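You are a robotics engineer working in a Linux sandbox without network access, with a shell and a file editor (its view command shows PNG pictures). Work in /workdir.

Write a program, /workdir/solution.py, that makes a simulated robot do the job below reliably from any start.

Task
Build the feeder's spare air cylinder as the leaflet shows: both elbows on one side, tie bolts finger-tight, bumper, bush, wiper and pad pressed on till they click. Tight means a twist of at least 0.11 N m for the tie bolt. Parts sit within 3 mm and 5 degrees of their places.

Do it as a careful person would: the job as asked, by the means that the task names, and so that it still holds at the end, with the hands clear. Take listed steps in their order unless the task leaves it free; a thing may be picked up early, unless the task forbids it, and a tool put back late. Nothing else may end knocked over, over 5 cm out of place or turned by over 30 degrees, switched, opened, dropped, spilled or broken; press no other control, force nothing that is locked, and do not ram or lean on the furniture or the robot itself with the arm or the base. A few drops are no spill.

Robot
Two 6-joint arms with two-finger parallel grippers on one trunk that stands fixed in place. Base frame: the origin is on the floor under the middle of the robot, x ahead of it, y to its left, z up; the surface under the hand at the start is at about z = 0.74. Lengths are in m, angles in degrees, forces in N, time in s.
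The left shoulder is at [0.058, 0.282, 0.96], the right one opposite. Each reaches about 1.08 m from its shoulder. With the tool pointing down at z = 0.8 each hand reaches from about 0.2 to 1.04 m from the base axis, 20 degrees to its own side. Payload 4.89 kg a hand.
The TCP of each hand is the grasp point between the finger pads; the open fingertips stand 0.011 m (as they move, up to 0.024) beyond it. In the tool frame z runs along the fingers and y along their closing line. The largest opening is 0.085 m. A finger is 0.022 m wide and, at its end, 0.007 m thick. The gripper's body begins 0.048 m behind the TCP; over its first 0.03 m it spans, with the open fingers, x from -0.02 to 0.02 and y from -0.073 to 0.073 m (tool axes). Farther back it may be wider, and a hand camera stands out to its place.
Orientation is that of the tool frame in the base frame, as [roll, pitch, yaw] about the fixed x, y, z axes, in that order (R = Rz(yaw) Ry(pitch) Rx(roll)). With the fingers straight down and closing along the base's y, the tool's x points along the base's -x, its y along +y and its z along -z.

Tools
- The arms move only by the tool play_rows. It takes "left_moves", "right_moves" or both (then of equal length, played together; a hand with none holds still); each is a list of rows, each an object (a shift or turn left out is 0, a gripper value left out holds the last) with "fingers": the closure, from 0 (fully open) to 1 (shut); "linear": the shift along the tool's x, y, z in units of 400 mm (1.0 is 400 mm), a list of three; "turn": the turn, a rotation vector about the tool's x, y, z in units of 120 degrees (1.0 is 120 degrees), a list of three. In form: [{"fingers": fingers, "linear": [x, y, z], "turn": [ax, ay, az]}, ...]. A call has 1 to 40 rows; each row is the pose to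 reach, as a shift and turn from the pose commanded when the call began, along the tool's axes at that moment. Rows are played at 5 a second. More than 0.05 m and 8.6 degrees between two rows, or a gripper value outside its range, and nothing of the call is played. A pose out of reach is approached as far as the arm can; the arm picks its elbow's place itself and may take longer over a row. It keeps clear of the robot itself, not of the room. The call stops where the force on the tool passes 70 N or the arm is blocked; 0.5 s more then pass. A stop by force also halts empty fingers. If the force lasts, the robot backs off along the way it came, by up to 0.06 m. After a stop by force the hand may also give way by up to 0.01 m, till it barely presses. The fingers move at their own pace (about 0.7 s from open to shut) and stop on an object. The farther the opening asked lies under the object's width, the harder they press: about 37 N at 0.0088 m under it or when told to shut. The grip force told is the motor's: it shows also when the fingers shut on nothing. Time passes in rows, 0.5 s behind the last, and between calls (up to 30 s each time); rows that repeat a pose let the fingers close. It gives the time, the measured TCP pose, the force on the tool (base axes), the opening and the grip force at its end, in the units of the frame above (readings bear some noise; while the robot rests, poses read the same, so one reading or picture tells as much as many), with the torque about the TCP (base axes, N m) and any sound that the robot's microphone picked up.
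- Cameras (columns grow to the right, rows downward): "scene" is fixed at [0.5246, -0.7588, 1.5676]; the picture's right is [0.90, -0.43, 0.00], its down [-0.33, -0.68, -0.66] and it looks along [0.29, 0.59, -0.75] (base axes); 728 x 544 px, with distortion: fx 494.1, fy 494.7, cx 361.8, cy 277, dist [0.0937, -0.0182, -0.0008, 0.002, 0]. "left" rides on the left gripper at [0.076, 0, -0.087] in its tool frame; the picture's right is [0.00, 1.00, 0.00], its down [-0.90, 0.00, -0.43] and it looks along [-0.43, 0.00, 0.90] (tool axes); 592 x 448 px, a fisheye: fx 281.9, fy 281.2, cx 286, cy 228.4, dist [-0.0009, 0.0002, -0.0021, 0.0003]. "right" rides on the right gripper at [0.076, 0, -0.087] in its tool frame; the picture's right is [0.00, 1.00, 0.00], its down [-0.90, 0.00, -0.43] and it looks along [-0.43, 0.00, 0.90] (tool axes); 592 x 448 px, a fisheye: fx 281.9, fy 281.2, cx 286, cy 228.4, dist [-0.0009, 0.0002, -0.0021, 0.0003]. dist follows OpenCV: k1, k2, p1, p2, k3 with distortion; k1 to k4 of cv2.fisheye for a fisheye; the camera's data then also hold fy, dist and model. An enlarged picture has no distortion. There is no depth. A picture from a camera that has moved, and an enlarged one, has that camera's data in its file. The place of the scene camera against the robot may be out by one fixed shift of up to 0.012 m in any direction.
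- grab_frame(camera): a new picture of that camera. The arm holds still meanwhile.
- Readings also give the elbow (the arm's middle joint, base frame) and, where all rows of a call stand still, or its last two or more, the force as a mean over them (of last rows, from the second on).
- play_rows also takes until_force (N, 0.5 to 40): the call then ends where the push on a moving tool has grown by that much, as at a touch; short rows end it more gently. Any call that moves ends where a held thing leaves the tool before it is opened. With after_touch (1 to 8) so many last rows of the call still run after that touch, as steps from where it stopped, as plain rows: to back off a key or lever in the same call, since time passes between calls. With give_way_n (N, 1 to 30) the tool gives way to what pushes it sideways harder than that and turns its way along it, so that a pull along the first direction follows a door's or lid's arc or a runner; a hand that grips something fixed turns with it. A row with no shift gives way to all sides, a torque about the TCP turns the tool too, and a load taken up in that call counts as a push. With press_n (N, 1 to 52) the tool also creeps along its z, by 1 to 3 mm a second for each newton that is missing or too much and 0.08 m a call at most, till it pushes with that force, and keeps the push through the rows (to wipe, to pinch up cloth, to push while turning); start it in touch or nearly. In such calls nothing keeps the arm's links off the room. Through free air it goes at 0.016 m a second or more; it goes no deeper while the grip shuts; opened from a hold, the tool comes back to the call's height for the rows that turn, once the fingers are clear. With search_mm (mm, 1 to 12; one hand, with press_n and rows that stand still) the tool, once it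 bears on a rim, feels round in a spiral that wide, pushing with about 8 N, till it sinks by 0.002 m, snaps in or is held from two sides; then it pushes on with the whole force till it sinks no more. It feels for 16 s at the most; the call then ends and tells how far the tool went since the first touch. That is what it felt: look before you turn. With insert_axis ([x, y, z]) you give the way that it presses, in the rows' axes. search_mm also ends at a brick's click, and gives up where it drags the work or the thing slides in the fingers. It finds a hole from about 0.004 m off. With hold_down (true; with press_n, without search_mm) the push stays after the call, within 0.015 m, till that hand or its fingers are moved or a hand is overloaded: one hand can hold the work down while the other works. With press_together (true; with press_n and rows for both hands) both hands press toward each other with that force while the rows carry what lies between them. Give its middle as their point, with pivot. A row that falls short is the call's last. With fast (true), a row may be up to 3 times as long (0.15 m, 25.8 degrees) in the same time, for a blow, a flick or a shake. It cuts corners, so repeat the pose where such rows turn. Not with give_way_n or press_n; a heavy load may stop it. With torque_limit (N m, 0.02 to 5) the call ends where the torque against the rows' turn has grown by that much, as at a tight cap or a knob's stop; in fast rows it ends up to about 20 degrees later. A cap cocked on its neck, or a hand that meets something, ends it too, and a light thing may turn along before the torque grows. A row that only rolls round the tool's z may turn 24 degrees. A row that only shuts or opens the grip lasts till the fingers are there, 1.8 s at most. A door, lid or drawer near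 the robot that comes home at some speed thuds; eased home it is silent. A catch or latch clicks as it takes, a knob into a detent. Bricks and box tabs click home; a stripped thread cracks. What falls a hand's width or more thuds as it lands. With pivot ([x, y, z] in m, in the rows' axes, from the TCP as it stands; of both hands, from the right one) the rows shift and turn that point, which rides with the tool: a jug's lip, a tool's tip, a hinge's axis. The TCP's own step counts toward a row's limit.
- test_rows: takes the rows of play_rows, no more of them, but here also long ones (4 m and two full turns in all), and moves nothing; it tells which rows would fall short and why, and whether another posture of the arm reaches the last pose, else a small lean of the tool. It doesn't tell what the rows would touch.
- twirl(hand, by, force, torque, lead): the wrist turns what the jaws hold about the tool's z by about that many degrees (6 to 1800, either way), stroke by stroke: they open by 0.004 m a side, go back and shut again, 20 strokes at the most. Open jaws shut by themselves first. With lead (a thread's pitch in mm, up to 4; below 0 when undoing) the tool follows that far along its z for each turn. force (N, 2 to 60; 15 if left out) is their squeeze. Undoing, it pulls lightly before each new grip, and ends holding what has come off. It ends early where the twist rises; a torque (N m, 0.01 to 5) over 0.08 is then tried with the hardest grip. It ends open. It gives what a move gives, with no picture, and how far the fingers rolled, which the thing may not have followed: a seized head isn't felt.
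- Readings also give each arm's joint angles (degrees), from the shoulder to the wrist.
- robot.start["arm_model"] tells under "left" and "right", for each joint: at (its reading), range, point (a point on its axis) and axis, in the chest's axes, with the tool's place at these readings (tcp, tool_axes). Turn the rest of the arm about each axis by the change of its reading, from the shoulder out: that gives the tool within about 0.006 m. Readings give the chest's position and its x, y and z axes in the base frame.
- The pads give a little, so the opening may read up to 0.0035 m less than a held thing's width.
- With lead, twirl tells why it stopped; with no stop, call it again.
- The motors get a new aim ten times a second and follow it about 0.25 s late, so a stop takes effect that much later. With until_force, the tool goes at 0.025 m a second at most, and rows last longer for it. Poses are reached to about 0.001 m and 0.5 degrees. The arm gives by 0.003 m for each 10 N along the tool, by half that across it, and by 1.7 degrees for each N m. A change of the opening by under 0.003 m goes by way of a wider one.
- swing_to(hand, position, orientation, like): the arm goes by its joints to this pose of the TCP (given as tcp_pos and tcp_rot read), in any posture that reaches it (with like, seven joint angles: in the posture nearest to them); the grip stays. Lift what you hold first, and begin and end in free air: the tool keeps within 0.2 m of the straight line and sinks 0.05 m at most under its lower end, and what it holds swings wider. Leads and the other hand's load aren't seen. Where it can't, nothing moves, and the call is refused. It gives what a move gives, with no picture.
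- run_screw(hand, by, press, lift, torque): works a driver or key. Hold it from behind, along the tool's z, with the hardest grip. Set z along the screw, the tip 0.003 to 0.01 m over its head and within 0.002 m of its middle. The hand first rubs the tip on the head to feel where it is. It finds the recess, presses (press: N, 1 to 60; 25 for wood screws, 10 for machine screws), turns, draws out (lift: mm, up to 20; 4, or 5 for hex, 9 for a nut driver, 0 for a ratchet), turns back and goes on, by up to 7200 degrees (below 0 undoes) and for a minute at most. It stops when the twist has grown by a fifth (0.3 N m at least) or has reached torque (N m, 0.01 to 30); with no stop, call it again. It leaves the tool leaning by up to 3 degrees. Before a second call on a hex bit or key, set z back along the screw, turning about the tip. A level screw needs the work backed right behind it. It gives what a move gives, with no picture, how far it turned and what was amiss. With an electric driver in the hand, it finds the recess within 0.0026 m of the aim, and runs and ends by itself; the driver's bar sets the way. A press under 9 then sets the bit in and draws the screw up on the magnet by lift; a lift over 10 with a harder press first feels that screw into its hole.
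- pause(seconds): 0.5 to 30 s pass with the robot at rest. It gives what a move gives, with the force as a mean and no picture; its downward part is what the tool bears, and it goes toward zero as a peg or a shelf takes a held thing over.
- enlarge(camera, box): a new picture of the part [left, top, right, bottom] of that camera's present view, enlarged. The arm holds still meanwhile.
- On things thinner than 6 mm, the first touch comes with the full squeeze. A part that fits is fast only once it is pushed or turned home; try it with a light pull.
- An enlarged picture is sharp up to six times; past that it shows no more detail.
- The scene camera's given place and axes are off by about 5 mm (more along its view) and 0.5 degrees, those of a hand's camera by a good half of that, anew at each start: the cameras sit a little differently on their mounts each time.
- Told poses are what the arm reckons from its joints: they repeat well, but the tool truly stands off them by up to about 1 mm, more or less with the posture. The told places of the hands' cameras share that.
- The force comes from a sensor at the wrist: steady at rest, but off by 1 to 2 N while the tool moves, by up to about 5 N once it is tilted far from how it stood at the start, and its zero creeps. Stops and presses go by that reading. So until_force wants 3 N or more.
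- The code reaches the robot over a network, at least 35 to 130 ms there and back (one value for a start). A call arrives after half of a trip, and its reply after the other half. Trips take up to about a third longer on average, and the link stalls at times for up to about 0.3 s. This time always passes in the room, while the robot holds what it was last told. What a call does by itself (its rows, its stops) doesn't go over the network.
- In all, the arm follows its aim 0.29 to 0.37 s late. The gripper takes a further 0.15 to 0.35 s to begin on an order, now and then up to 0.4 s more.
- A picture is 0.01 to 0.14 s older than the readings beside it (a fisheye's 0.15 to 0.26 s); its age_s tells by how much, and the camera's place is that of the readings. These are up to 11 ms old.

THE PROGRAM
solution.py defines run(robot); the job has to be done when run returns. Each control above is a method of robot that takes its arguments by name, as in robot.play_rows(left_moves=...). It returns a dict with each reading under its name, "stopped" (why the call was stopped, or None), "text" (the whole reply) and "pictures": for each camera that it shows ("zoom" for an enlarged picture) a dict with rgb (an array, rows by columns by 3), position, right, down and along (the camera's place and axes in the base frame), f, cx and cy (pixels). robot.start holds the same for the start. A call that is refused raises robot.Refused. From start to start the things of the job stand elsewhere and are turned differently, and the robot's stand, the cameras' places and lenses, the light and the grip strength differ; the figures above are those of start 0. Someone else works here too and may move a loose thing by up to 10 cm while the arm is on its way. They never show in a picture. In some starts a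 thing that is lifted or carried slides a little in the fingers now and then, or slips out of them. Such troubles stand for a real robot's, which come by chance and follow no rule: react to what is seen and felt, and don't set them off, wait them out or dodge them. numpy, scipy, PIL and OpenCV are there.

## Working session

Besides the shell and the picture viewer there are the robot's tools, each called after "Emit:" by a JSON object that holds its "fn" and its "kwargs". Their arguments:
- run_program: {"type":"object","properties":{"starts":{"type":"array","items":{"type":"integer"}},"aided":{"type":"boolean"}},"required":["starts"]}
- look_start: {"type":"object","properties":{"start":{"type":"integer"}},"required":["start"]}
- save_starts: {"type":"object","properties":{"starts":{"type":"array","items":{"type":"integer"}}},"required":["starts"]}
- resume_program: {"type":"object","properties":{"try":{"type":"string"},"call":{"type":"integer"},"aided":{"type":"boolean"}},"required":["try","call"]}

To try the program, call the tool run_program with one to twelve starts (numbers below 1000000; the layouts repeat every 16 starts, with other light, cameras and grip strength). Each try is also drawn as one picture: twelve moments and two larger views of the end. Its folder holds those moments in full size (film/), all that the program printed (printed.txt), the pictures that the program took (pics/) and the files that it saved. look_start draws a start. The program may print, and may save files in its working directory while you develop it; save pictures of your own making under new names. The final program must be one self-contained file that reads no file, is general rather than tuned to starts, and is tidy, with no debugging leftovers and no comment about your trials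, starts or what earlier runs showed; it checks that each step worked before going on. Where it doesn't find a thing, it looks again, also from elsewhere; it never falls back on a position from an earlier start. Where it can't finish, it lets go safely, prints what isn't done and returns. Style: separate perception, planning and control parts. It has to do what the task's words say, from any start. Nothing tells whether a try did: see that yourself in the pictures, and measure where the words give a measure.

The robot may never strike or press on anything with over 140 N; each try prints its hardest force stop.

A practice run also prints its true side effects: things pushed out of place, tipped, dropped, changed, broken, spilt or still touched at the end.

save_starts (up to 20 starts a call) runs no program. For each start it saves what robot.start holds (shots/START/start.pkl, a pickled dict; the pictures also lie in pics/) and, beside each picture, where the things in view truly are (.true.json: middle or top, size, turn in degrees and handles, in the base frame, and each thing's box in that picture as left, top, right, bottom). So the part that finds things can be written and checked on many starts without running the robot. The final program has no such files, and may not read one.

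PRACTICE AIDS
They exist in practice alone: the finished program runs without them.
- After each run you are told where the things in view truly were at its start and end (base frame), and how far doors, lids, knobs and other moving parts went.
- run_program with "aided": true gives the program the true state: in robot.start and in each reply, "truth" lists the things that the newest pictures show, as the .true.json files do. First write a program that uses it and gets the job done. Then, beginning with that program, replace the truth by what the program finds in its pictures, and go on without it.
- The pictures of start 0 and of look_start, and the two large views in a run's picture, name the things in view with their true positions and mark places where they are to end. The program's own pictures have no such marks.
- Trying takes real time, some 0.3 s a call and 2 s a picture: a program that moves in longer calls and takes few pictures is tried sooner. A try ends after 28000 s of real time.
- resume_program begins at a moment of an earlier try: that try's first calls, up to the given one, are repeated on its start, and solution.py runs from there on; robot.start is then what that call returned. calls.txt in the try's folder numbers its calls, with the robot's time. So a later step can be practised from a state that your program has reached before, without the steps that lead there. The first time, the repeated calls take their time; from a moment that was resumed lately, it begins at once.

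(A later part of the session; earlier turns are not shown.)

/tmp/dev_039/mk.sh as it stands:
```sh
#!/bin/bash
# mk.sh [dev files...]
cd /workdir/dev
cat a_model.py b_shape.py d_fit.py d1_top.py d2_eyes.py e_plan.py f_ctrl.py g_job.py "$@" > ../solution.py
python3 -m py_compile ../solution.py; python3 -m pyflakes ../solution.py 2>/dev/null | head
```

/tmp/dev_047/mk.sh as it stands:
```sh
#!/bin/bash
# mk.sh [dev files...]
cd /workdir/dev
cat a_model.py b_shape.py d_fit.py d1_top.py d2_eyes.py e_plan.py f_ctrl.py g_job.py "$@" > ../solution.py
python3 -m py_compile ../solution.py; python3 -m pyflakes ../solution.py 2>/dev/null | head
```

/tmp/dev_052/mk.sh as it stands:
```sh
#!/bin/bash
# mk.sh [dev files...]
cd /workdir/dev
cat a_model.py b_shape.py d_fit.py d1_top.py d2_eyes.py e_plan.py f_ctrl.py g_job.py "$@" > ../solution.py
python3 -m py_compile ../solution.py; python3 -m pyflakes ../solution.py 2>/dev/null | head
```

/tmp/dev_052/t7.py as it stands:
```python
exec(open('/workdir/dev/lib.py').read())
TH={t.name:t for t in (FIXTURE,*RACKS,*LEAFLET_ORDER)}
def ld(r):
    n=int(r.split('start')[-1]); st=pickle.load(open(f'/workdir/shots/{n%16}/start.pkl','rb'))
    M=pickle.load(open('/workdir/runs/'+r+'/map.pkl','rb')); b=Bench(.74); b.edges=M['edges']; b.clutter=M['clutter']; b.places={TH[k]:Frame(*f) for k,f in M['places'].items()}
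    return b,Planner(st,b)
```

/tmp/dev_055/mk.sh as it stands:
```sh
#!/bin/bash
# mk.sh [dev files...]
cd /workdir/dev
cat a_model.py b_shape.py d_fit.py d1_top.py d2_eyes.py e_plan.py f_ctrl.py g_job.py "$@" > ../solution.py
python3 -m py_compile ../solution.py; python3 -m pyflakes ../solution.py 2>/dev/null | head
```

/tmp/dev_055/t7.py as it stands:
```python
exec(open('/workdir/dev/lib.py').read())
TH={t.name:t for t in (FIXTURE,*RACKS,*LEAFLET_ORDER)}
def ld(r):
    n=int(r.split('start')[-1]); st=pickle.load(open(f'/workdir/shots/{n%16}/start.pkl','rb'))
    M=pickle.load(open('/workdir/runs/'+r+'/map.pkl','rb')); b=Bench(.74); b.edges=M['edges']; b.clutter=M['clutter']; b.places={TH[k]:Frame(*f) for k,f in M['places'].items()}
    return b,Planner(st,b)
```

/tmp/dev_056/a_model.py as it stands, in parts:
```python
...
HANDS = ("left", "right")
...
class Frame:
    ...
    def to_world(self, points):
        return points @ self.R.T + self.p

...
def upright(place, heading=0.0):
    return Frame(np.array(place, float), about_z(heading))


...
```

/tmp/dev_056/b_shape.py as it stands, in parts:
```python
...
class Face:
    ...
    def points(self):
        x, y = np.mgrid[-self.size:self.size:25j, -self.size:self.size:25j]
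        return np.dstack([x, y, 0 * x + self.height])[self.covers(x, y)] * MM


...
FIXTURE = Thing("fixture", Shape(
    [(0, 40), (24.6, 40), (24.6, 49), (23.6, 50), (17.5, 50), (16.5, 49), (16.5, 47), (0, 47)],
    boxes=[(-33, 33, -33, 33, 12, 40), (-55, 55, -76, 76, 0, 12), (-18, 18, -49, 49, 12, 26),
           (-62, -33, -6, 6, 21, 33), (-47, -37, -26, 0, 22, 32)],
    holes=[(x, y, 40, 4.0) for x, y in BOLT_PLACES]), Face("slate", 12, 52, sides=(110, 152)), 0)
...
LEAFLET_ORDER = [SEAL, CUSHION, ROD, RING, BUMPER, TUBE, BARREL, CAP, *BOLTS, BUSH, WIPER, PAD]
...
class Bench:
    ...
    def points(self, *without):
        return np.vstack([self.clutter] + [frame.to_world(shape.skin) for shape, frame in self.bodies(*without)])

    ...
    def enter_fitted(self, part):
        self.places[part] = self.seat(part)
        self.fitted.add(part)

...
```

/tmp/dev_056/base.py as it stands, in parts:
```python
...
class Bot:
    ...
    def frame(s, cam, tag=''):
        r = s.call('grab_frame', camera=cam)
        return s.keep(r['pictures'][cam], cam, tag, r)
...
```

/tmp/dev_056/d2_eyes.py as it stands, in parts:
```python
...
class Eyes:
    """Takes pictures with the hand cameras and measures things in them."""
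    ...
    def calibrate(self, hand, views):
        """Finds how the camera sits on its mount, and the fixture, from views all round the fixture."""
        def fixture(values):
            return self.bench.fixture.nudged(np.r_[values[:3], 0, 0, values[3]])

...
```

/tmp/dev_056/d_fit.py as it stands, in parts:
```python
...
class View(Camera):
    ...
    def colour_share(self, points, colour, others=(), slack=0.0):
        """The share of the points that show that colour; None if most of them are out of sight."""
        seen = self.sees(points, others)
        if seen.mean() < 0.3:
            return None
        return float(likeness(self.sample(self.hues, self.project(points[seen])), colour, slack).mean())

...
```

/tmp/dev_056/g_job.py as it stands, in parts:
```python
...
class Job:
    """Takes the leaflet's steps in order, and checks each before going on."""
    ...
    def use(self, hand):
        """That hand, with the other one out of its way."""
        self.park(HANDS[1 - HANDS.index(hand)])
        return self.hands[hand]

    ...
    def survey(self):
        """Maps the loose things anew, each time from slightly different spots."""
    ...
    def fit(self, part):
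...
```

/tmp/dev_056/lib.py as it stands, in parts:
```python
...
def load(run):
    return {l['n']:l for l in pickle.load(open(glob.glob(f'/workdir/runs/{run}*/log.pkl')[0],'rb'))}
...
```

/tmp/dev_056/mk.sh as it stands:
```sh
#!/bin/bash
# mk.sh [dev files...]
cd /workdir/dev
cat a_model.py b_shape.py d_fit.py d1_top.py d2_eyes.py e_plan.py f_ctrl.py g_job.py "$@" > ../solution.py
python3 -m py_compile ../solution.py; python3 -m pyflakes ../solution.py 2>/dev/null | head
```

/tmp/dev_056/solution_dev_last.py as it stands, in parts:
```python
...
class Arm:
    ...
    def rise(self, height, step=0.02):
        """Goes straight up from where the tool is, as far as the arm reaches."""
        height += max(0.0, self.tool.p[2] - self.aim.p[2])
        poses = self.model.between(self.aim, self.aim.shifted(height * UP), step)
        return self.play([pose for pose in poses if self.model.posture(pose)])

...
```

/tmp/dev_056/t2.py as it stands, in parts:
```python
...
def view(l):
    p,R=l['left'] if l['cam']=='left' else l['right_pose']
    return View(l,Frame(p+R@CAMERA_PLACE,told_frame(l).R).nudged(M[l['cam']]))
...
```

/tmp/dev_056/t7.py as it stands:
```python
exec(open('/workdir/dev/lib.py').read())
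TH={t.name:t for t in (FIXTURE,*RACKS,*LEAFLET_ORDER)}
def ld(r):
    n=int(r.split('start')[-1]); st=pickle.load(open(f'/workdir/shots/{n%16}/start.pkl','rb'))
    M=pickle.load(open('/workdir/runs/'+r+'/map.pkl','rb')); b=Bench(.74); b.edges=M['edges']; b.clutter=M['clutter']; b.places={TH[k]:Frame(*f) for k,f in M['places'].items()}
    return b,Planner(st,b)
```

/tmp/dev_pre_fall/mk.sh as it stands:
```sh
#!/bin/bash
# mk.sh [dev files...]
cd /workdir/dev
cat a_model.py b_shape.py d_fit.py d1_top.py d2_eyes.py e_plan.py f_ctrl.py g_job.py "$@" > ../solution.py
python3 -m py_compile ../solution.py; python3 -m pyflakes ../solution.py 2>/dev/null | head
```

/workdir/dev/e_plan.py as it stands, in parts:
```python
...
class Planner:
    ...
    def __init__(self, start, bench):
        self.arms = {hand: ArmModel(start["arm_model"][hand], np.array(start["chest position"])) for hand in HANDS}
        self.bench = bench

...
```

Emit:
{"fn": "run_program", "kwargs": {"starts": [144,148,149,150,151,152,153,154,155,156,157,158]}}

```text
start 144: the program ran to its end; ended at 1926 s after 1016 calls; force stops 0; side effects: none; picture: runs/056_start144/film.png
truly, at the start (base frame, m): green seal middle [0.752, 0.35, 0.76], turned -84.0 degrees; black cushion middle [0.728, -0.164, 0.746], turned -51.0 degrees; piston rod middle [0.866, 0.105, 0.833], turned -145.0 degrees; brown sensing ring middle [0.76, 0.27, 0.762], turned -84.0 degrees; white stop tube middle [0.706, 0.064, 0.751], turned -139.0 degrees; barrel middle [0.92, -0.18, 0.795], turned 167.0 degrees; front cap middle [0.76, -0.509, 0.761], turned 7.0 degrees; orange bumper middle [0.767, 0.201, 0.762], turned -84.0 degrees; flanged bush middle [0.953, -0.372, 0.754], turned -175.0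 degrees; blue wiper middle [0.773, 0.141, 0.762], turned -84.0 degrees; red pusher pad middle [0.573, -0.178, 0.751], turned -144.0 degrees; tie bolt middle [0.797, -0.264, 0.831], turned -109.0 degrees; tie bolt middle [0.782, -0.306, 0.831], turned -109.0 degrees; tie bolt middle [0.767, -0.349, 0.831], turned -109.0 degrees; tie bolt middle [0.753, -0.391, 0.831], turned -109.0 degrees; peg board middle [0.762, 0.25, 0.751], turned -84.0 degrees
truly, at the end (base frame, m): green seal middle [0.775, -0.04, 0.782], turned -71.0 degrees; piston rod middle [0.775, -0.04, 0.883], turned -162.0 degrees; barrel middle [0.775, -0.04, 0.84], turned -179.0 degrees; front cap middle [0.76, -0.039, 0.91], turned -90.0 degrees; flanged bush middle [0.774, -0.04, 0.926], turned -150.0 degrees; blue wiper middle [0.774, -0.04, 0.944], turned -68.0 degrees; red pusher pad middle [0.775, -0.04, 0.978], turned -144.0 degrees; tie bolt middle [0.799, -0.016, 0.86], turned -95.0 degrees; tie bolt middle [0.799, -0.064, 0.86], turned -1.0 degrees; tie bolt middle [0.751, -0.016, 0.86], turned -178.0 degrees; tie bolt middle [0.751, -0.064, 0.86], turned -68.0 degrees
The cylinder is built.

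start 148: the program ran to its end; ended at 2089 s after 1043 calls; force stops 0; side effects: none; picture: runs/056_start148/film.png
truly, at the start (base frame, m): green seal middle [0.737, 0.332, 0.76], turned -100.0 degrees; black cushion middle [0.77, -0.151, 0.746], turned -62.0 degrees; piston rod middle [0.98, 0.271, 0.833], turned -13.0 degrees; brown sensing ring middle [0.722, 0.253, 0.762], turned -100.0 degrees; white stop tube middle [0.831, 0.381, 0.751], turned 145.0 degrees; barrel middle [0.866, 0.078, 0.795], turned 29.0 degrees; front cap middle [0.784, -0.528, 0.761], turned -105.0 degrees; orange bumper middle [0.71, 0.184, 0.762], turned -100.0 degrees; flanged bush middle [0.743, -0.216, 0.754], turned 159.0 degrees; blue wiper middle [0.699, 0.125, 0.762], turned -100.0 degrees; red pusher pad middle [0.766, -0.289, 0.751], turned -35.0 degrees; tie bolt middle [0.894, -0.119, 0.831], turned -64.0 degrees; tie bolt middle [0.914, -0.159, 0.831], turned -64.0 degrees; tie bolt middle [0.933, -0.2, 0.831], turned -64.0 degrees; tie bolt middle [0.953, -0.24, 0.831], turned -64.0 degrees; peg board middle [0.719, 0.233, 0.751], turned -100.0 degrees
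truly, at the end (base frame, m): green seal middle [0.775, -0.04, 0.782], turned -170.0 degrees; piston rod middle [0.775, -0.04, 0.883], turned -44.0 degrees; barrel middle [0.775, -0.04, 0.84], turned 29.0 degrees; front cap middle [0.76, -0.039, 0.91], turned -90.0 degrees; flanged bush middle [0.775, -0.039, 0.926], turned 158.0 degrees; blue wiper middle [0.775, -0.039, 0.944], turned -85.0 degrees; red pusher pad middle [0.775, -0.04, 0.978], turned -20.0 degrees; tie bolt middle [0.799, -0.016, 0.86], turned 160.0 degrees; tie bolt middle [0.751, -0.064, 0.86], turned -26.0 degrees; tie bolt middle [0.799, -0.064, 0.86], turned 6.0 degrees; tie bolt middle [0.751, -0.016, 0.86], turned -145.0 degrees
Trying again: the front cap left the fingers.
The cylinder is built.

start 149: the program ran to its end; ended at 1897 s after 956 calls; force stops 0; side effects: none; picture: runs/056_start149/film.png
truly, at the start (base frame, m): green seal middle [0.63, 0.415, 0.76], turned -85.0 degrees; black cushion middle [0.839, -0.037, 0.746], turned 171.0 degrees; piston rod middle [0.493, 0.094, 0.833], turned 82.0 degrees; brown sensing ring middle [0.637, 0.335, 0.762], turned -85.0 degrees; white stop tube middle [0.746, 0.403, 0.751], turned 120.0 degrees; barrel middle [0.541, -0.016, 0.795], turned -130.0 degrees; front cap middle [0.427, -0.135, 0.761], turned -50.0 degrees; orange bumper middle [0.643, 0.265, 0.762], turned -85.0 degrees; flanged bush middle [0.73, -0.265, 0.754], turned -34.0 degrees; blue wiper middle [0.648, 0.206, 0.762], turned -85.0 degrees; red pusher pad middle [0.873, -0.19, 0.751], turned 8.0 degrees; tie bolt middle [0.769, -0.023, 0.831], turned -105.0 degrees; tie bolt middle [0.757, -0.066, 0.831], turned -105.0 degrees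; tie bolt middle [0.746, -0.11, 0.831], turned -105.0 degrees; tie bolt middle [0.735, -0.153, 0.831], turned -105.0 degrees; peg board middle [0.639, 0.315, 0.751], turned -85.0 degrees
truly, at the end (base frame, m): green seal middle [0.675, 0.06, 0.782], turned 21.0 degrees; piston rod middle [0.674, 0.06, 0.883], turned 95.0 degrees; barrel middle [0.675, 0.06, 0.84], turned -144.0 degrees; front cap middle [0.66, 0.061, 0.91], turned -90.0 degrees; flanged bush middle [0.674, 0.061, 0.926], turned -30.0 degrees; blue wiper middle [0.674, 0.061, 0.944], turned -54.0 degrees; red pusher pad middle [0.675, 0.06, 0.978], turned 38.0 degrees; tie bolt middle [0.699, 0.084, 0.86], turned -62.0 degrees; tie bolt middle [0.651, 0.036, 0.86], turned -116.0 degrees; tie bolt middle [0.699, 0.036, 0.86], turned 138.0 degrees; tie bolt middle [0.651, 0.084, 0.86], turned 157.0 degrees
The cylinder is built.

start 150: the program ran to its end; ended at 1898 s after 1012 calls; force stops 0; side effects: none; picture: runs/056_start150/film.png
truly, at the start (base frame, m): green seal middle [0.559, 0.214, 0.76], turned -113.0 degrees; black cushion middle [0.756, -0.041, 0.746], turned -68.0 degrees; piston rod middle [0.887, 0.291, 0.833], turned 62.0 degrees; brown sensing ring middle [0.528, 0.141, 0.762], turned -113.0 degrees; white stop tube middle [0.804, 0.387, 0.751], turned -26.0 degrees; barrel middle [0.79, 0.09, 0.795], turned -12.0 degrees; front cap middle [0.595, -0.221, 0.761], turned -117.0 degrees; orange bumper middle [0.5, 0.077, 0.762], turned -113.0 degrees; flanged bush middle [0.674, -0.476, 0.754], turned 62.0 degrees; blue wiper middle [0.476, 0.021, 0.762], turned -113.0 degrees; red pusher pad middle [0.628, -0.387, 0.751], turned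 101.0 degrees; tie bolt middle [0.839, -0.061, 0.831], turned -87.0 degrees; tie bolt middle [0.841, -0.106, 0.831], turned -87.0 degrees; tie bolt middle [0.844, -0.151, 0.831], turned -87.0 degrees; tie bolt middle [0.846, -0.196, 0.831], turned -87.0 degrees; piston stand middle [0.775, 0.21, 0.748], turned -90.0 degrees
truly, at the end (base frame, m): green seal middle [0.675, -0.041, 0.782], turned 14.0 degrees; piston rod middle [0.675, -0.04, 0.883], turned 31.0 degrees; barrel middle [0.675, -0.04, 0.84], turned -12.0 degrees; front cap middle [0.66, -0.039, 0.91], turned -90.0 degrees; flanged bush middle [0.675, -0.039, 0.926], turned 77.0 degrees; blue wiper middle [0.675, -0.039, 0.944], turned -86.0 degrees; red pusher pad middle [0.675, -0.04, 0.978], turned 134.0 degrees; tie bolt middle [0.699, -0.016, 0.86], turned -133.0 degrees; tie bolt middle [0.651, -0.064, 0.86], turned -73.0 degrees; tie bolt middle [0.699, -0.064, 0.86], turned -175.0 degrees; tie bolt middle [0.651, -0.016, 0.86], turned -156.0 degrees; peg board middle [0.52, 0.122, 0.751], turned -113.0 degrees
Trying again: the red pusher pad left the fingers.
The cylinder is built.

start 151: the program ran to its end; ended at 1852 s after 984 calls; force stops 0; side effects: none; picture: runs/056_start151/film.png
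truly, at the start (base frame, m): green seal middle [0.723, 0.275, 0.76], turned -94.0 degrees; black cushion middle [0.708, -0.131, 0.746], turned -85.0 degrees; piston rod middle [0.997, -0.078, 0.833], turned -32.0 degrees; brown sensing ring middle [0.718, 0.195, 0.762], turned -94.0 degrees; white stop tube middle [0.954, 0.09, 0.751], turned -104.0 degrees; barrel middle [0.859, -0.446, 0.795], turned 176.0 degrees; front cap middle [0.813, -0.325, 0.761], turned -103.0 degrees; orange bumper middle [0.713, 0.126, 0.762], turned -94.0 degrees; flanged bush middle [0.996, -0.201, 0.754], turned -95.0 degrees; blue wiper middle [0.709, 0.066, 0.762], turned -94.0 degrees; red pusher pad middle [0.751, -0.227, 0.751], turned -62.0 degrees; tie bolt middle [0.936, -0.179, 0.831], turned -96.0 degrees; tie bolt middle [0.931, -0.224, 0.831], turned -96.0 degrees; tie bolt middle [0.927, -0.269, 0.831], turned -96.0 degrees; tie bolt middle [0.922, -0.314, 0.831], turned -96.0 degrees; peg board middle [0.717, 0.175, 0.751], turned -94.0 degrees
truly, at the end (base frame, m): green seal middle [0.824, -0.04, 0.782], turned 159.0 degrees; piston rod middle [0.825, -0.04, 0.883], turned -32.0 degrees; barrel middle [0.825, -0.04, 0.84], turned -154.0 degrees; front cap middle [0.81, -0.04, 0.91], turned -90.0 degrees; flanged bush middle [0.824, -0.04, 0.926], turned -93.0 degrees; blue wiper middle [0.824, -0.04, 0.944], turned -80.0 degrees; red pusher pad middle [0.825, -0.04, 0.978], turned -48.0 degrees; tie bolt middle [0.849, -0.016, 0.86], turned -70.0 degrees; tie bolt middle [0.801, -0.064, 0.86], turned -54.0 degrees; tie bolt middle [0.849, -0.064, 0.86], turned -22.0 degrees; tie bolt middle [0.801, -0.016, 0.86], turned -137.0 degrees
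Trying again: the front cap is not where it was.
The cylinder is built.

start 152: the program ran to its end; ended at 1989 s after 1030 calls; force stops 0; side effects: none; picture: runs/056_start152/film.png
truly, at the start (base frame, m): green seal middle [0.66, 0.383, 0.76], turned -116.0 degrees; black cushion middle [0.778, -0.077, 0.746], turned 18.0 degrees; piston rod middle [0.79, 0.098, 0.833], turned -86.0 degrees; brown sensing ring middle [0.624, 0.312, 0.762], turned -116.0 degrees; white stop tube middle [0.862, 0.055, 0.751], turned 1.0 degrees; barrel middle [0.735, -0.412, 0.795], turned -39.0 degrees; front cap middle [0.451, -0.339, 0.761], turned 155.0 degrees; orange bumper middle [0.593, 0.249, 0.762], turned -116.0 degrees; flanged bush middle [0.631, -0.184, 0.754], turned -138.0 degrees; blue wiper middle [0.567, 0.195, 0.762], turned -116.0 degrees; red pusher pad middle [0.454, -0.12, 0.751], turned 116.0 degrees; tie bolt middle [0.827, -0.16, 0.831], turned -84.0 degrees; tie bolt middle [0.832, -0.204, 0.831], turned -84.0 degrees; tie bolt middle [0.837, -0.249, 0.831], turned -84.0 degrees; tie bolt middle [0.841, -0.294, 0.831], turned -84.0 degrees; peg board middle [0.616, 0.294, 0.751], turned -116.0 degrees
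truly, at the end (base frame, m): green seal middle [0.675, 0.01, 0.782], turned -163.0 degrees; piston rod middle [0.675, 0.01, 0.883], turned -101.0 degrees; barrel middle [0.675, 0.01, 0.84], turned -8.0 degrees; front cap middle [0.66, 0.011, 0.91], turned -90.0 degrees; flanged bush middle [0.674, 0.011, 0.926], turned -151.0 degrees; blue wiper middle [0.674, 0.011, 0.944], turned -100.0 degrees; red pusher pad middle [0.675, 0.01, 0.978], turned 131.0 degrees; tie bolt middle [0.699, 0.034, 0.86], turned -85.0 degrees; tie bolt middle [0.651, -0.014, 0.86], turned -54.0 degrees; tie bolt middle [0.699, -0.014, 0.86], turned -157.0 degrees; tie bolt middle [0.651, 0.034, 0.86], turned -151.0 degrees; peg board middle [0.615, 0.294, 0.751], turned -116.0 degrees
Trying again: the front cap left the fingers.
The cylinder is built.

start 153: the program ran to its end; ended at 1847 s after 989 calls; force stops 0; side effects: none; picture: runs/056_start153/film.png
truly, at the start (base frame, m): green seal middle [0.775, 0.343, 0.76], turned -90.0 degrees; black cushion middle [0.68, 0.298, 0.746], turned -22.0 degrees; piston rod middle [0.87, 0.147, 0.833], turned -161.0 degrees; brown sensing ring middle [0.774, 0.263, 0.762], turned -90.0 degrees; white stop tube middle [0.865, 0.388, 0.751], turned 165.0 degrees; barrel middle [0.805, -0.133, 0.795], turned 82.0 degrees; front cap middle [0.563, -0.242, 0.761], turned -25.0 degrees; orange bumper middle [0.774, 0.193, 0.762], turned -90.0 degrees; flanged bush middle [0.984, -0.301, 0.754], turned 120.0 degrees; blue wiper middle [0.774, 0.133, 0.762], turned -90.0 degrees; red pusher pad middle [0.929, -0.047, 0.751], turned 11.0 degrees; tie bolt middle [0.776, -0.212, 0.831], turned -70.0 degrees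; tie bolt middle [0.791, -0.254, 0.831], turned -70.0 degrees; tie bolt middle [0.807, -0.296, 0.831], turned -70.0 degrees; tie bolt middle [0.822, -0.339, 0.831], turned -70.0 degrees; bolt holder middle [0.797, -0.274, 0.765], turned -70.0 degrees
truly, at the end (base frame, m): green seal middle [0.775, 0.01, 0.782], turned 10.0 degrees; piston rod middle [0.775, 0.01, 0.883], turned -162.0 degrees; barrel middle [0.775, 0.01, 0.84], turned 142.0 degrees; front cap middle [0.76, 0.011, 0.91], turned -90.0 degrees; flanged bush middle [0.774, 0.011, 0.926], turned 119.0 degrees; blue wiper middle [0.774, 0.011, 0.944], turned -46.0 degrees; red pusher pad middle [0.774, 0.01, 0.978], turned 10.0 degrees; tie bolt middle [0.799, 0.034, 0.86], turned -173.0 degrees; tie bolt middle [0.751, -0.014, 0.86], turned -40.0 degrees; tie bolt middle [0.799, -0.014, 0.86], turned 10.0 degrees; tie bolt middle [0.751, 0.034, 0.86], turned -124.0 degrees
The cylinder is built.

start 154: the program ran to its end; ended at 1959 s after 1017 calls; force stops 0; side effects: none; picture: runs/056_start154/film.png
truly, at the start (base frame, m): green seal middle [0.587, 0.269, 0.76], turned -83.0 degrees; black cushion middle [0.62, -0.121, 0.746], turned -127.0 degrees; piston rod middle [0.672, 0.429, 0.833], turned -103.0 degrees; brown sensing ring middle [0.597, 0.189, 0.762], turned -83.0 degrees; white stop tube middle [0.854, 0.02, 0.751], turned 25.0 degrees; barrel middle [0.751, -0.274, 0.795], turned 109.0 degrees; front cap middle [0.52, -0.369, 0.761], turned -12.0 degrees; orange bumper middle [0.606, 0.12, 0.762], turned -83.0 degrees; flanged bush middle [0.987, -0.206, 0.754], turned 6.0 degrees; blue wiper middle [0.613, 0.06, 0.762], turned -83.0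 degrees; red pusher pad middle [0.877, -0.302, 0.751], turned -102.0 degrees; tie bolt middle [0.842, -0.069, 0.831], turned -117.0 degrees; tie bolt middle [0.822, -0.11, 0.831], turned -117.0 degrees; tie bolt middle [0.802, -0.15, 0.831], turned -117.0 degrees; tie bolt middle [0.782, -0.19, 0.831], turned -117.0 degrees; peg board middle [0.6, 0.169, 0.751], turned -83.0 degrees
truly, at the end (base frame, m): green seal middle [0.725, -0.04, 0.782], turned -68.0 degrees; piston rod middle [0.725, -0.04, 0.883], turned -162.0 degrees; barrel middle [0.724, -0.04, 0.84], turned 125.0 degrees; front cap middle [0.71, -0.039, 0.91], turned -90.0 degrees; flanged bush middle [0.725, -0.039, 0.926], turned -8.0 degrees; blue wiper middle [0.725, -0.039, 0.944], turned -65.0 degrees; red pusher pad middle [0.725, -0.04, 0.978], turned -87.0 degrees; tie bolt middle [0.749, -0.016, 0.86], turned -135.0 degrees; tie bolt middle [0.701, -0.064, 0.86], turned -112.0 degrees; tie bolt middle [0.749, -0.064, 0.86], turned 128.0 degrees; tie bolt middle [0.701, -0.016, 0.86], turned 172.0 degrees; peg board middle [0.601, 0.17, 0.751], turned -83.0 degrees
The cylinder is built.

start 155: the program ran to its end; ended at 1838 s after 973 calls; force stops 0; side effects: none; picture: runs/056_start155/film.png
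truly, at the start (base frame, m): green seal middle [0.635, 0.371, 0.76], turned -94.0 degrees; black cushion middle [0.488, -0.026, 0.746], turned -112.0 degrees; piston rod middle [0.748, -0.037, 0.833], turned -94.0 degrees; brown sensing ring middle [0.629, 0.291, 0.762], turned -94.0 degrees; white stop tube middle [0.513, 0.293, 0.751], turned -148.0 degrees; barrel middle [0.505, -0.117, 0.795], turned -73.0 degrees; front cap middle [0.689, -0.415, 0.761], turned 16.0 degrees; orange bumper middle [0.623, 0.221, 0.762], turned -94.0 degrees; flanged bush middle [0.603, -0.228, 0.754], turned 31.0 degrees; blue wiper middle [0.619, 0.161, 0.762], turned -94.0 degrees; red pusher pad middle [0.45, -0.281, 0.751], turned 6.0 degrees; tie bolt middle [0.712, -0.192, 0.831], turned -56.0 degrees; tie bolt middle [0.737, -0.23, 0.831], turned -56.0 degrees; tie bolt middle [0.762, -0.267, 0.831], turned -56.0 degrees; tie bolt middle [0.787, -0.304, 0.831], turned -56.0 degrees; peg board middle [0.627, 0.271, 0.751], turned -94.0 degrees
truly, at the end (base frame, m): green seal middle [0.625, -0.04, 0.782], turned -168.0 degrees; piston rod middle [0.625, -0.04, 0.883], turned -81.0 degrees; barrel middle [0.625, -0.04, 0.84], turned -74.0 degrees; front cap middle [0.61, -0.039, 0.91], turned -90.0 degrees; flanged bush middle [0.624, -0.04, 0.926], turned 30.0 degrees; blue wiper middle [0.624, -0.04, 0.944], turned -80.0 degrees; red pusher pad middle [0.625, -0.04, 0.978], turned 36.0 degrees; tie bolt middle [0.649, -0.016, 0.86], turned -12.0 degrees; tie bolt middle [0.601, -0.064, 0.86], turned -11.0 degrees; tie bolt middle [0.649, -0.064, 0.86], turned -115.0 degrees; tie bolt middle [0.601, -0.016, 0.86], turned -124.0 degrees; peg board middle [0.627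, 0.271, 0.751], turned -94.0 degrees
The cylinder is built.

start 156: the program ran to its end; ended at 1827 s after 987 calls; force stops 0; side effects: none; picture: runs/056_start156/film.png
truly, at the start (base frame, m): green seal middle [0.703, 0.335, 0.76], turned -112.0 degrees; black cushion middle [0.886, -0.071, 0.746], turned 105.0 degrees; piston rod middle [0.945, 0.064, 0.833], turned -7.0 degrees; brown sensing ring middle [0.673, 0.261, 0.762], turned -112.0 degrees; white stop tube middle [0.809, 0.313, 0.751], turned 29.0 degrees; barrel middle [0.72, -0.171, 0.795], turned -73.0 degrees; front cap middle [0.748, -0.3, 0.761], turned 5.0 degrees; orange bumper middle [0.647, 0.196, 0.762], turned -112.0 degrees; flanged bush middle [0.675, -0.444, 0.754], turned -126.0 degrees; blue wiper middle [0.625, 0.14, 0.762], turned -112.0 degrees; red pusher pad middle [0.823, -0.46, 0.751], turned 102.0 degrees; tie bolt middle [0.908, -0.217, 0.831], turned -83.0 degrees; tie bolt middle [0.914, -0.262, 0.831], turned -83.0 degrees; tie bolt middle [0.919, -0.306, 0.831], turned -83.0 degrees; tie bolt middle [0.925, -0.351, 0.831], turned -83.0 degrees; peg board middle [0.666, 0.243, 0.751], turned -112.0 degrees
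truly, at the end (base frame, m): green seal middle [0.775, -0.04, 0.782], turned 160.0 degrees; piston rod middle [0.775, -0.04, 0.883], turned -23.0 degrees; barrel middle [0.775, -0.04, 0.84], turned -73.0 degrees; front cap middle [0.76, -0.04, 0.91], turned -90.0 degrees; flanged bush middle [0.774, -0.04, 0.926], turned -111.0 degrees; blue wiper middle [0.774, -0.04, 0.944], turned -94.0 degrees; red pusher pad middle [0.775, -0.04, 0.978], turned 132.0 degrees; tie bolt middle [0.799, -0.016, 0.86], turned -49.0 degrees; tie bolt middle [0.751, -0.064, 0.86], turned -35.0 degrees; tie bolt middle [0.799, -0.064, 0.86], turned 8.0 degrees; tie bolt middle [0.751, -0.016, 0.86], turned -148.0 degrees
The cylinder is built.

start 157: the program ran to its end; ended at 1885 s after 992 calls; force stops 0; side effects: none; picture: runs/056_start157/film.png
truly, at the start (base frame, m): green seal middle [0.622, 0.469, 0.76], turned -91.0 degrees; black cushion middle [0.822, -0.156, 0.746], turned 60.0 degrees; piston rod middle [0.785, 0.446, 0.833], turned 75.0 degrees; brown sensing ring middle [0.621, 0.389, 0.762], turned -91.0 degrees; white stop tube middle [0.483, 0.349, 0.751], turned -27.0 degrees; barrel middle [0.565, -0.08, 0.795], turned -78.0 degrees; front cap middle [0.598, -0.305, 0.761], turned -53.0 degrees; orange bumper middle [0.62, 0.319, 0.762], turned -91.0 degrees; flanged bush middle [0.59, -0.191, 0.754], turned 0.0 degrees; blue wiper middle [0.619, 0.259, 0.762], turned -91.0 degrees; red pusher pad middle [0.796, -0.306, 0.751], turned 4.0 degrees; tie bolt middle [0.724, -0.078, 0.831], turned -85.0 degrees; tie bolt middle [0.728, -0.123, 0.831], turned -85.0 degrees; tie bolt middle [0.731, -0.168, 0.831], turned -85.0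 degrees; tie bolt middle [0.735, -0.213, 0.831], turned -85.0 degrees; bolt holder middle [0.728, -0.144, 0.765], turned -85.0 degrees
truly, at the end (base frame, m): green seal middle [0.625, 0.06, 0.782], turned 15.0 degrees; piston rod middle [0.625, 0.06, 0.883], turned 60.0 degrees; barrel middle [0.625, 0.061, 0.84], turned -78.0 degrees; front cap middle [0.61, 0.061, 0.91], turned -90.0 degrees; flanged bush middle [0.625, 0.061, 0.926], turned -15.0 degrees; blue wiper middle [0.625, 0.061, 0.944], turned -90.0 degrees; red pusher pad middle [0.625, 0.06, 0.978], turned 79.0 degrees; tie bolt middle [0.649, 0.084, 0.86], turned -133.0 degrees; tie bolt middle [0.601, 0.036, 0.86], turned -75.0 degrees; tie bolt middle [0.649, 0.036, 0.86], turned -177.0 degrees; tie bolt middle [0.601, 0.084, 0.86], turned -157.0 degrees; peg board middle [0.622, 0.369, 0.751], turned -91.0 degrees
Trying again: the front cap is not where it was.
The cylinder is built.

start 158: the program ran to its end; ended at 2440 s after 1225 calls; force stops 0; side effects: none; picture: runs/056_start158/film.png
truly, at the start (base frame, m): green seal middle [0.674, 0.326, 0.76], turned -103.0 degrees; black cushion middle [0.762, 0.519, 0.746], turned -76.0 degrees; piston rod middle [0.89, 0.184, 0.833], turned 137.0 degrees; brown sensing ring middle [0.655, 0.248, 0.762], turned -103.0 degrees; white stop tube middle [0.897, 0.4, 0.751], turned -126.0 degrees; barrel middle [0.893, 0.01, 0.795], turned -32.0 degrees; front cap middle [0.546, 0.0, 0.761], turned -150.0 degrees; orange bumper middle [0.639, 0.18, 0.762], turned -103.0 degrees; flanged bush middle [0.723, -0.109, 0.754], turned -128.0 degrees; blue wiper middle [0.625, 0.121, 0.762], turned -103.0 degrees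; red pusher pad middle [0.972, -0.248, 0.751], turned 101.0 degrees; tie bolt middle [0.83, -0.122, 0.831], turned -76.0 degrees; tie bolt middle [0.841, -0.166, 0.831], turned -76.0 degrees; tie bolt middle [0.851, -0.209, 0.831], turned -76.0 degrees; tie bolt middle [0.862, -0.253, 0.831], turned -76.0 degrees; peg board middle [0.651, 0.228, 0.751], turned -103.0 degrees
truly, at the end (base frame, m): green seal middle [0.774, 0.06, 0.782], turned -137.0 degrees; piston rod middle [0.775, 0.06, 0.883], turned 123.0 degrees; barrel middle [0.775, 0.06, 0.84], turned 31.0 degrees; front cap middle [0.76, 0.061, 0.91], turned -90.0 degrees; flanged bush middle [0.775, 0.061, 0.926], turned -96.0 degrees; blue wiper middle [0.775, 0.061, 0.944], turned -90.0 degrees; red pusher pad middle [0.775, 0.06, 0.978], turned 130.0 degrees; tie bolt middle [0.799, 0.084, 0.86], turned 176.0 degrees; tie bolt middle [0.751, 0.036, 0.86], turned -41.0 degrees; tie bolt middle [0.799, 0.036, 0.86], turned -10.0 degrees; tie bolt middle [0.751, 0.084, 0.86], turned 42.0 degrees
Trying again: the barrel left the fingers.
Trying again: the tie bolt 4 left the fingers.
Trying again: the flanged bush left the fingers.
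The cylinder is built.
```

```bash
cd /workdir; export OMP_NUM_THREADS=1; python3 - <<'E'
exec(open('/workdir/dev/t7.py').read())
b,P=ld('052_start128'); print(b.fixture.p,b.fixture.heading)
E
cat > dev/x11.py <<'E'


_run = run


def run(robot):
    pictures = {hand: robot.grab_frame(camera=hand)["pictures"][hand] for hand in HANDS}
    robot.start.setdefault("pictures", {}).update(pictures)
    robot.start.setdefault("arm_model", ARM_MODEL)
    robot.start.setdefault("chest position", [0, 0, 0.96])
    doubted = Eyes._doubted

    def spy(self, view, part, sighting):
        result = doubted(self, view, part, sighting)
        share = view.colour_share(sighting.frame.to_world(part.face.points()), part.face.colour, (), (0.5, 0.5, 6))
        print(part.name, sighting.frame.p.round(3), "support %.2f detail %.2f" % (sighting.support, sighting.detail), "colour", share, "kept", result is sighting)
        return result

    def build(self):
        self.bench.places[FIXTURE] = upright([0.775, -0.04, 0.74], 0)
        for part in LEAFLET_ORDER[:-3]:
            self.bench.enter_fitted(part)
        self.hands["right"].rise(0.25)
        self.survey()
        for hand in HANDS:
            self.calibrate(self.use(hand))
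        for part in LEAFLET_ORDER[:-3]:
            self.bench.enter_fitted(part)
        self.first_survey = self.survey()
        for part in LEAFLET_ORDER[-3:]:
            self.fit(part)

    Eyes._doubted, Job.build = spy, build
    _run(robot)
E
python3 - <<'E'
import pickle,json
st=pickle.load(open('/workdir/shots/0/start.pkl','rb'))
open('/workdir/dev/x11_model.py','w').write('\nARM_MODEL = '+repr(json.loads(json.dumps(st['arm_model'],default=lambda a:a.tolist())))+'\n')
E
dev/mk.sh x11_model.py x11.py
```

```text
[ 0.774 -0.037  0.74 ] -1.773892437112149
```

View /workdir/runs/056_start158/film.png

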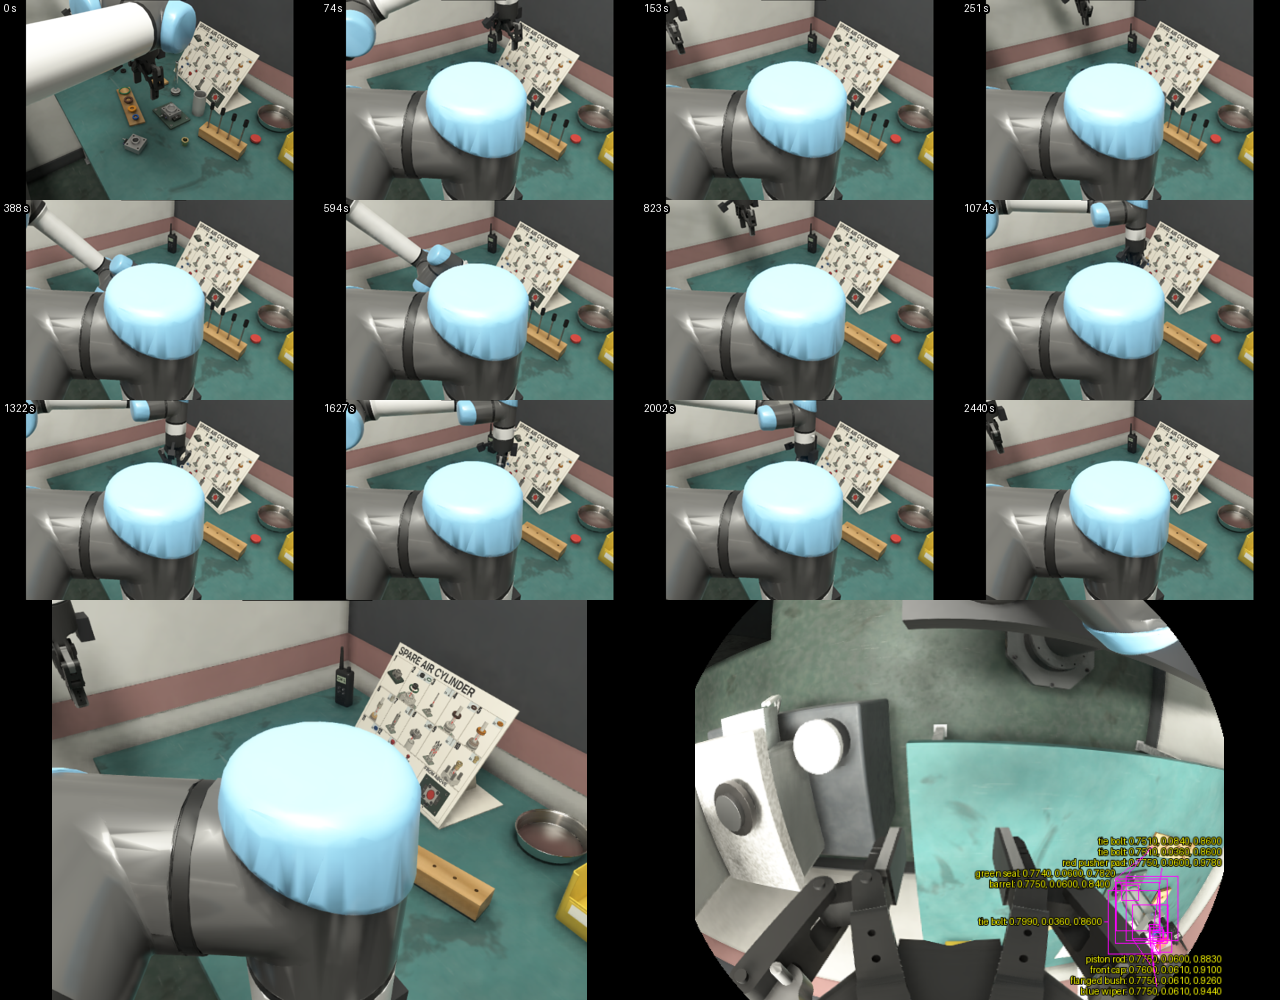

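Emit:
{"fn": "resume_program", "kwargs": {"try": "055_start144", "call": 958}}

```text
start 144: the program ran to its end; ended at 2134 s after 167 calls; force stops 0; side effects: none; picture: runs/057_start144/film.png
truly, at the start (base frame, m): green seal middle [0.752, 0.35, 0.76], turned -84.0 degrees; black cushion middle [0.728, -0.164, 0.746], turned -51.0 degrees; piston rod middle [0.866, 0.105, 0.833], turned -145.0 degrees; brown sensing ring middle [0.76, 0.27, 0.762], turned -84.0 degrees; white stop tube middle [0.706, 0.064, 0.751], turned -139.0 degrees; barrel middle [0.92, -0.18, 0.795], turned 167.0 degrees; front cap middle [0.76, -0.509, 0.761], turned 7.0 degrees; orange bumper middle [0.767, 0.201, 0.762], turned -84.0 degrees; flanged bush middle [0.953, -0.372, 0.754], turned -175.0 degrees; blue wiper middle [0.773, 0.141, 0.762], turned -84.0 degrees; red pusher pad middle [0.573, -0.178, 0.751], turned -144.0 degrees; tie bolt middle [0.797, -0.264, 0.831], turned -109.0 degrees; tie bolt middle [0.782, -0.306, 0.831], turned -109.0 degrees; tie bolt middle [0.767, -0.349, 0.831], turned -109.0 degrees; tie bolt middle [0.753, -0.391, 0.831], turned -109.0 degrees; peg board middle [0.762, 0.25, 0.751], turned -84.0 degrees
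truly, at the end (base frame, m): green seal middle [0.774, -0.04, 0.782], turned -78.0 degrees; piston rod middle [0.775, -0.04, 0.883], turned -162.0 degrees; barrel middle [0.775, -0.04, 0.84], turned -179.0 degrees; front cap middle [0.76, -0.039, 0.91], turned -90.0 degrees; flanged bush middle [0.775, -0.04, 0.926], turned -107.0 degrees; blue wiper middle [0.775, -0.04, 0.944], turned -69.0 degrees; red pusher pad middle [0.775, -0.04, 0.978], turned -144.0 degrees; tie bolt middle [0.751, -0.064, 0.86], turned -111.0 degrees; tie bolt middle [0.799, -0.064, 0.86], turned -1.0 degrees; tie bolt middle [0.751, -0.016, 0.86], turned -180.0 degrees; tie bolt middle [0.799, -0.016, 0.86], turned -81.0 degrees
flanged bush [ 0.971 -0.422  0.74 ] support 0.82 detail 0.89 colour 0.007575757801532745 kept True
flanged bush [ 0.604 -0.318  0.74 ] support 0.86 detail 0.94 colour 1.0 kept True
blue wiper [0.773 0.141 0.758] support 0.94 detail 0.89 colour 0.9924242496490479 kept True
red pusher pad [ 0.573 -0.178  0.74 ] support 1.00 detail 0.86 colour 0.997732400894165 kept True
The cylinder is built.
```

```bash
cd /workdir; dev/mk.sh; cmp solution.py /tmp/solution_056.py && cmp solution.py runs/056_start158/solution.py && echo identical; python3 -m pyflakes solution.py; grep -nE "truth|pickle|[^_.a-z]open\(|DEV|spy|imwrite|start [0-9]|trial[^)]|earlier run" solution.py; tail -10 solution.py; grep -c "left the fingers" runs/056_start*/printed.txt | grep -v ":0"
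```

```text
identical

def run(robot):
    job = Job(robot)
    for stage in (job.build, job.leave):
        try:
            stage()
        except Trouble as trouble:
            print(f"Stopped: {trouble}.")
    undone = [f"the {part.name} is not fitted" for part in LEAFLET_ORDER if part not in job.bench.fitted] + job.unfinished
    print("Not done: " + "; ".join(undone) + "." if undone else "The cylinder is built.")
runs/056_start148/printed.txt:1
runs/056_start150/printed.txt:1
runs/056_start152/printed.txt:1
runs/056_start158/printed.txt:3
python3.13: No module named pyflakes
```

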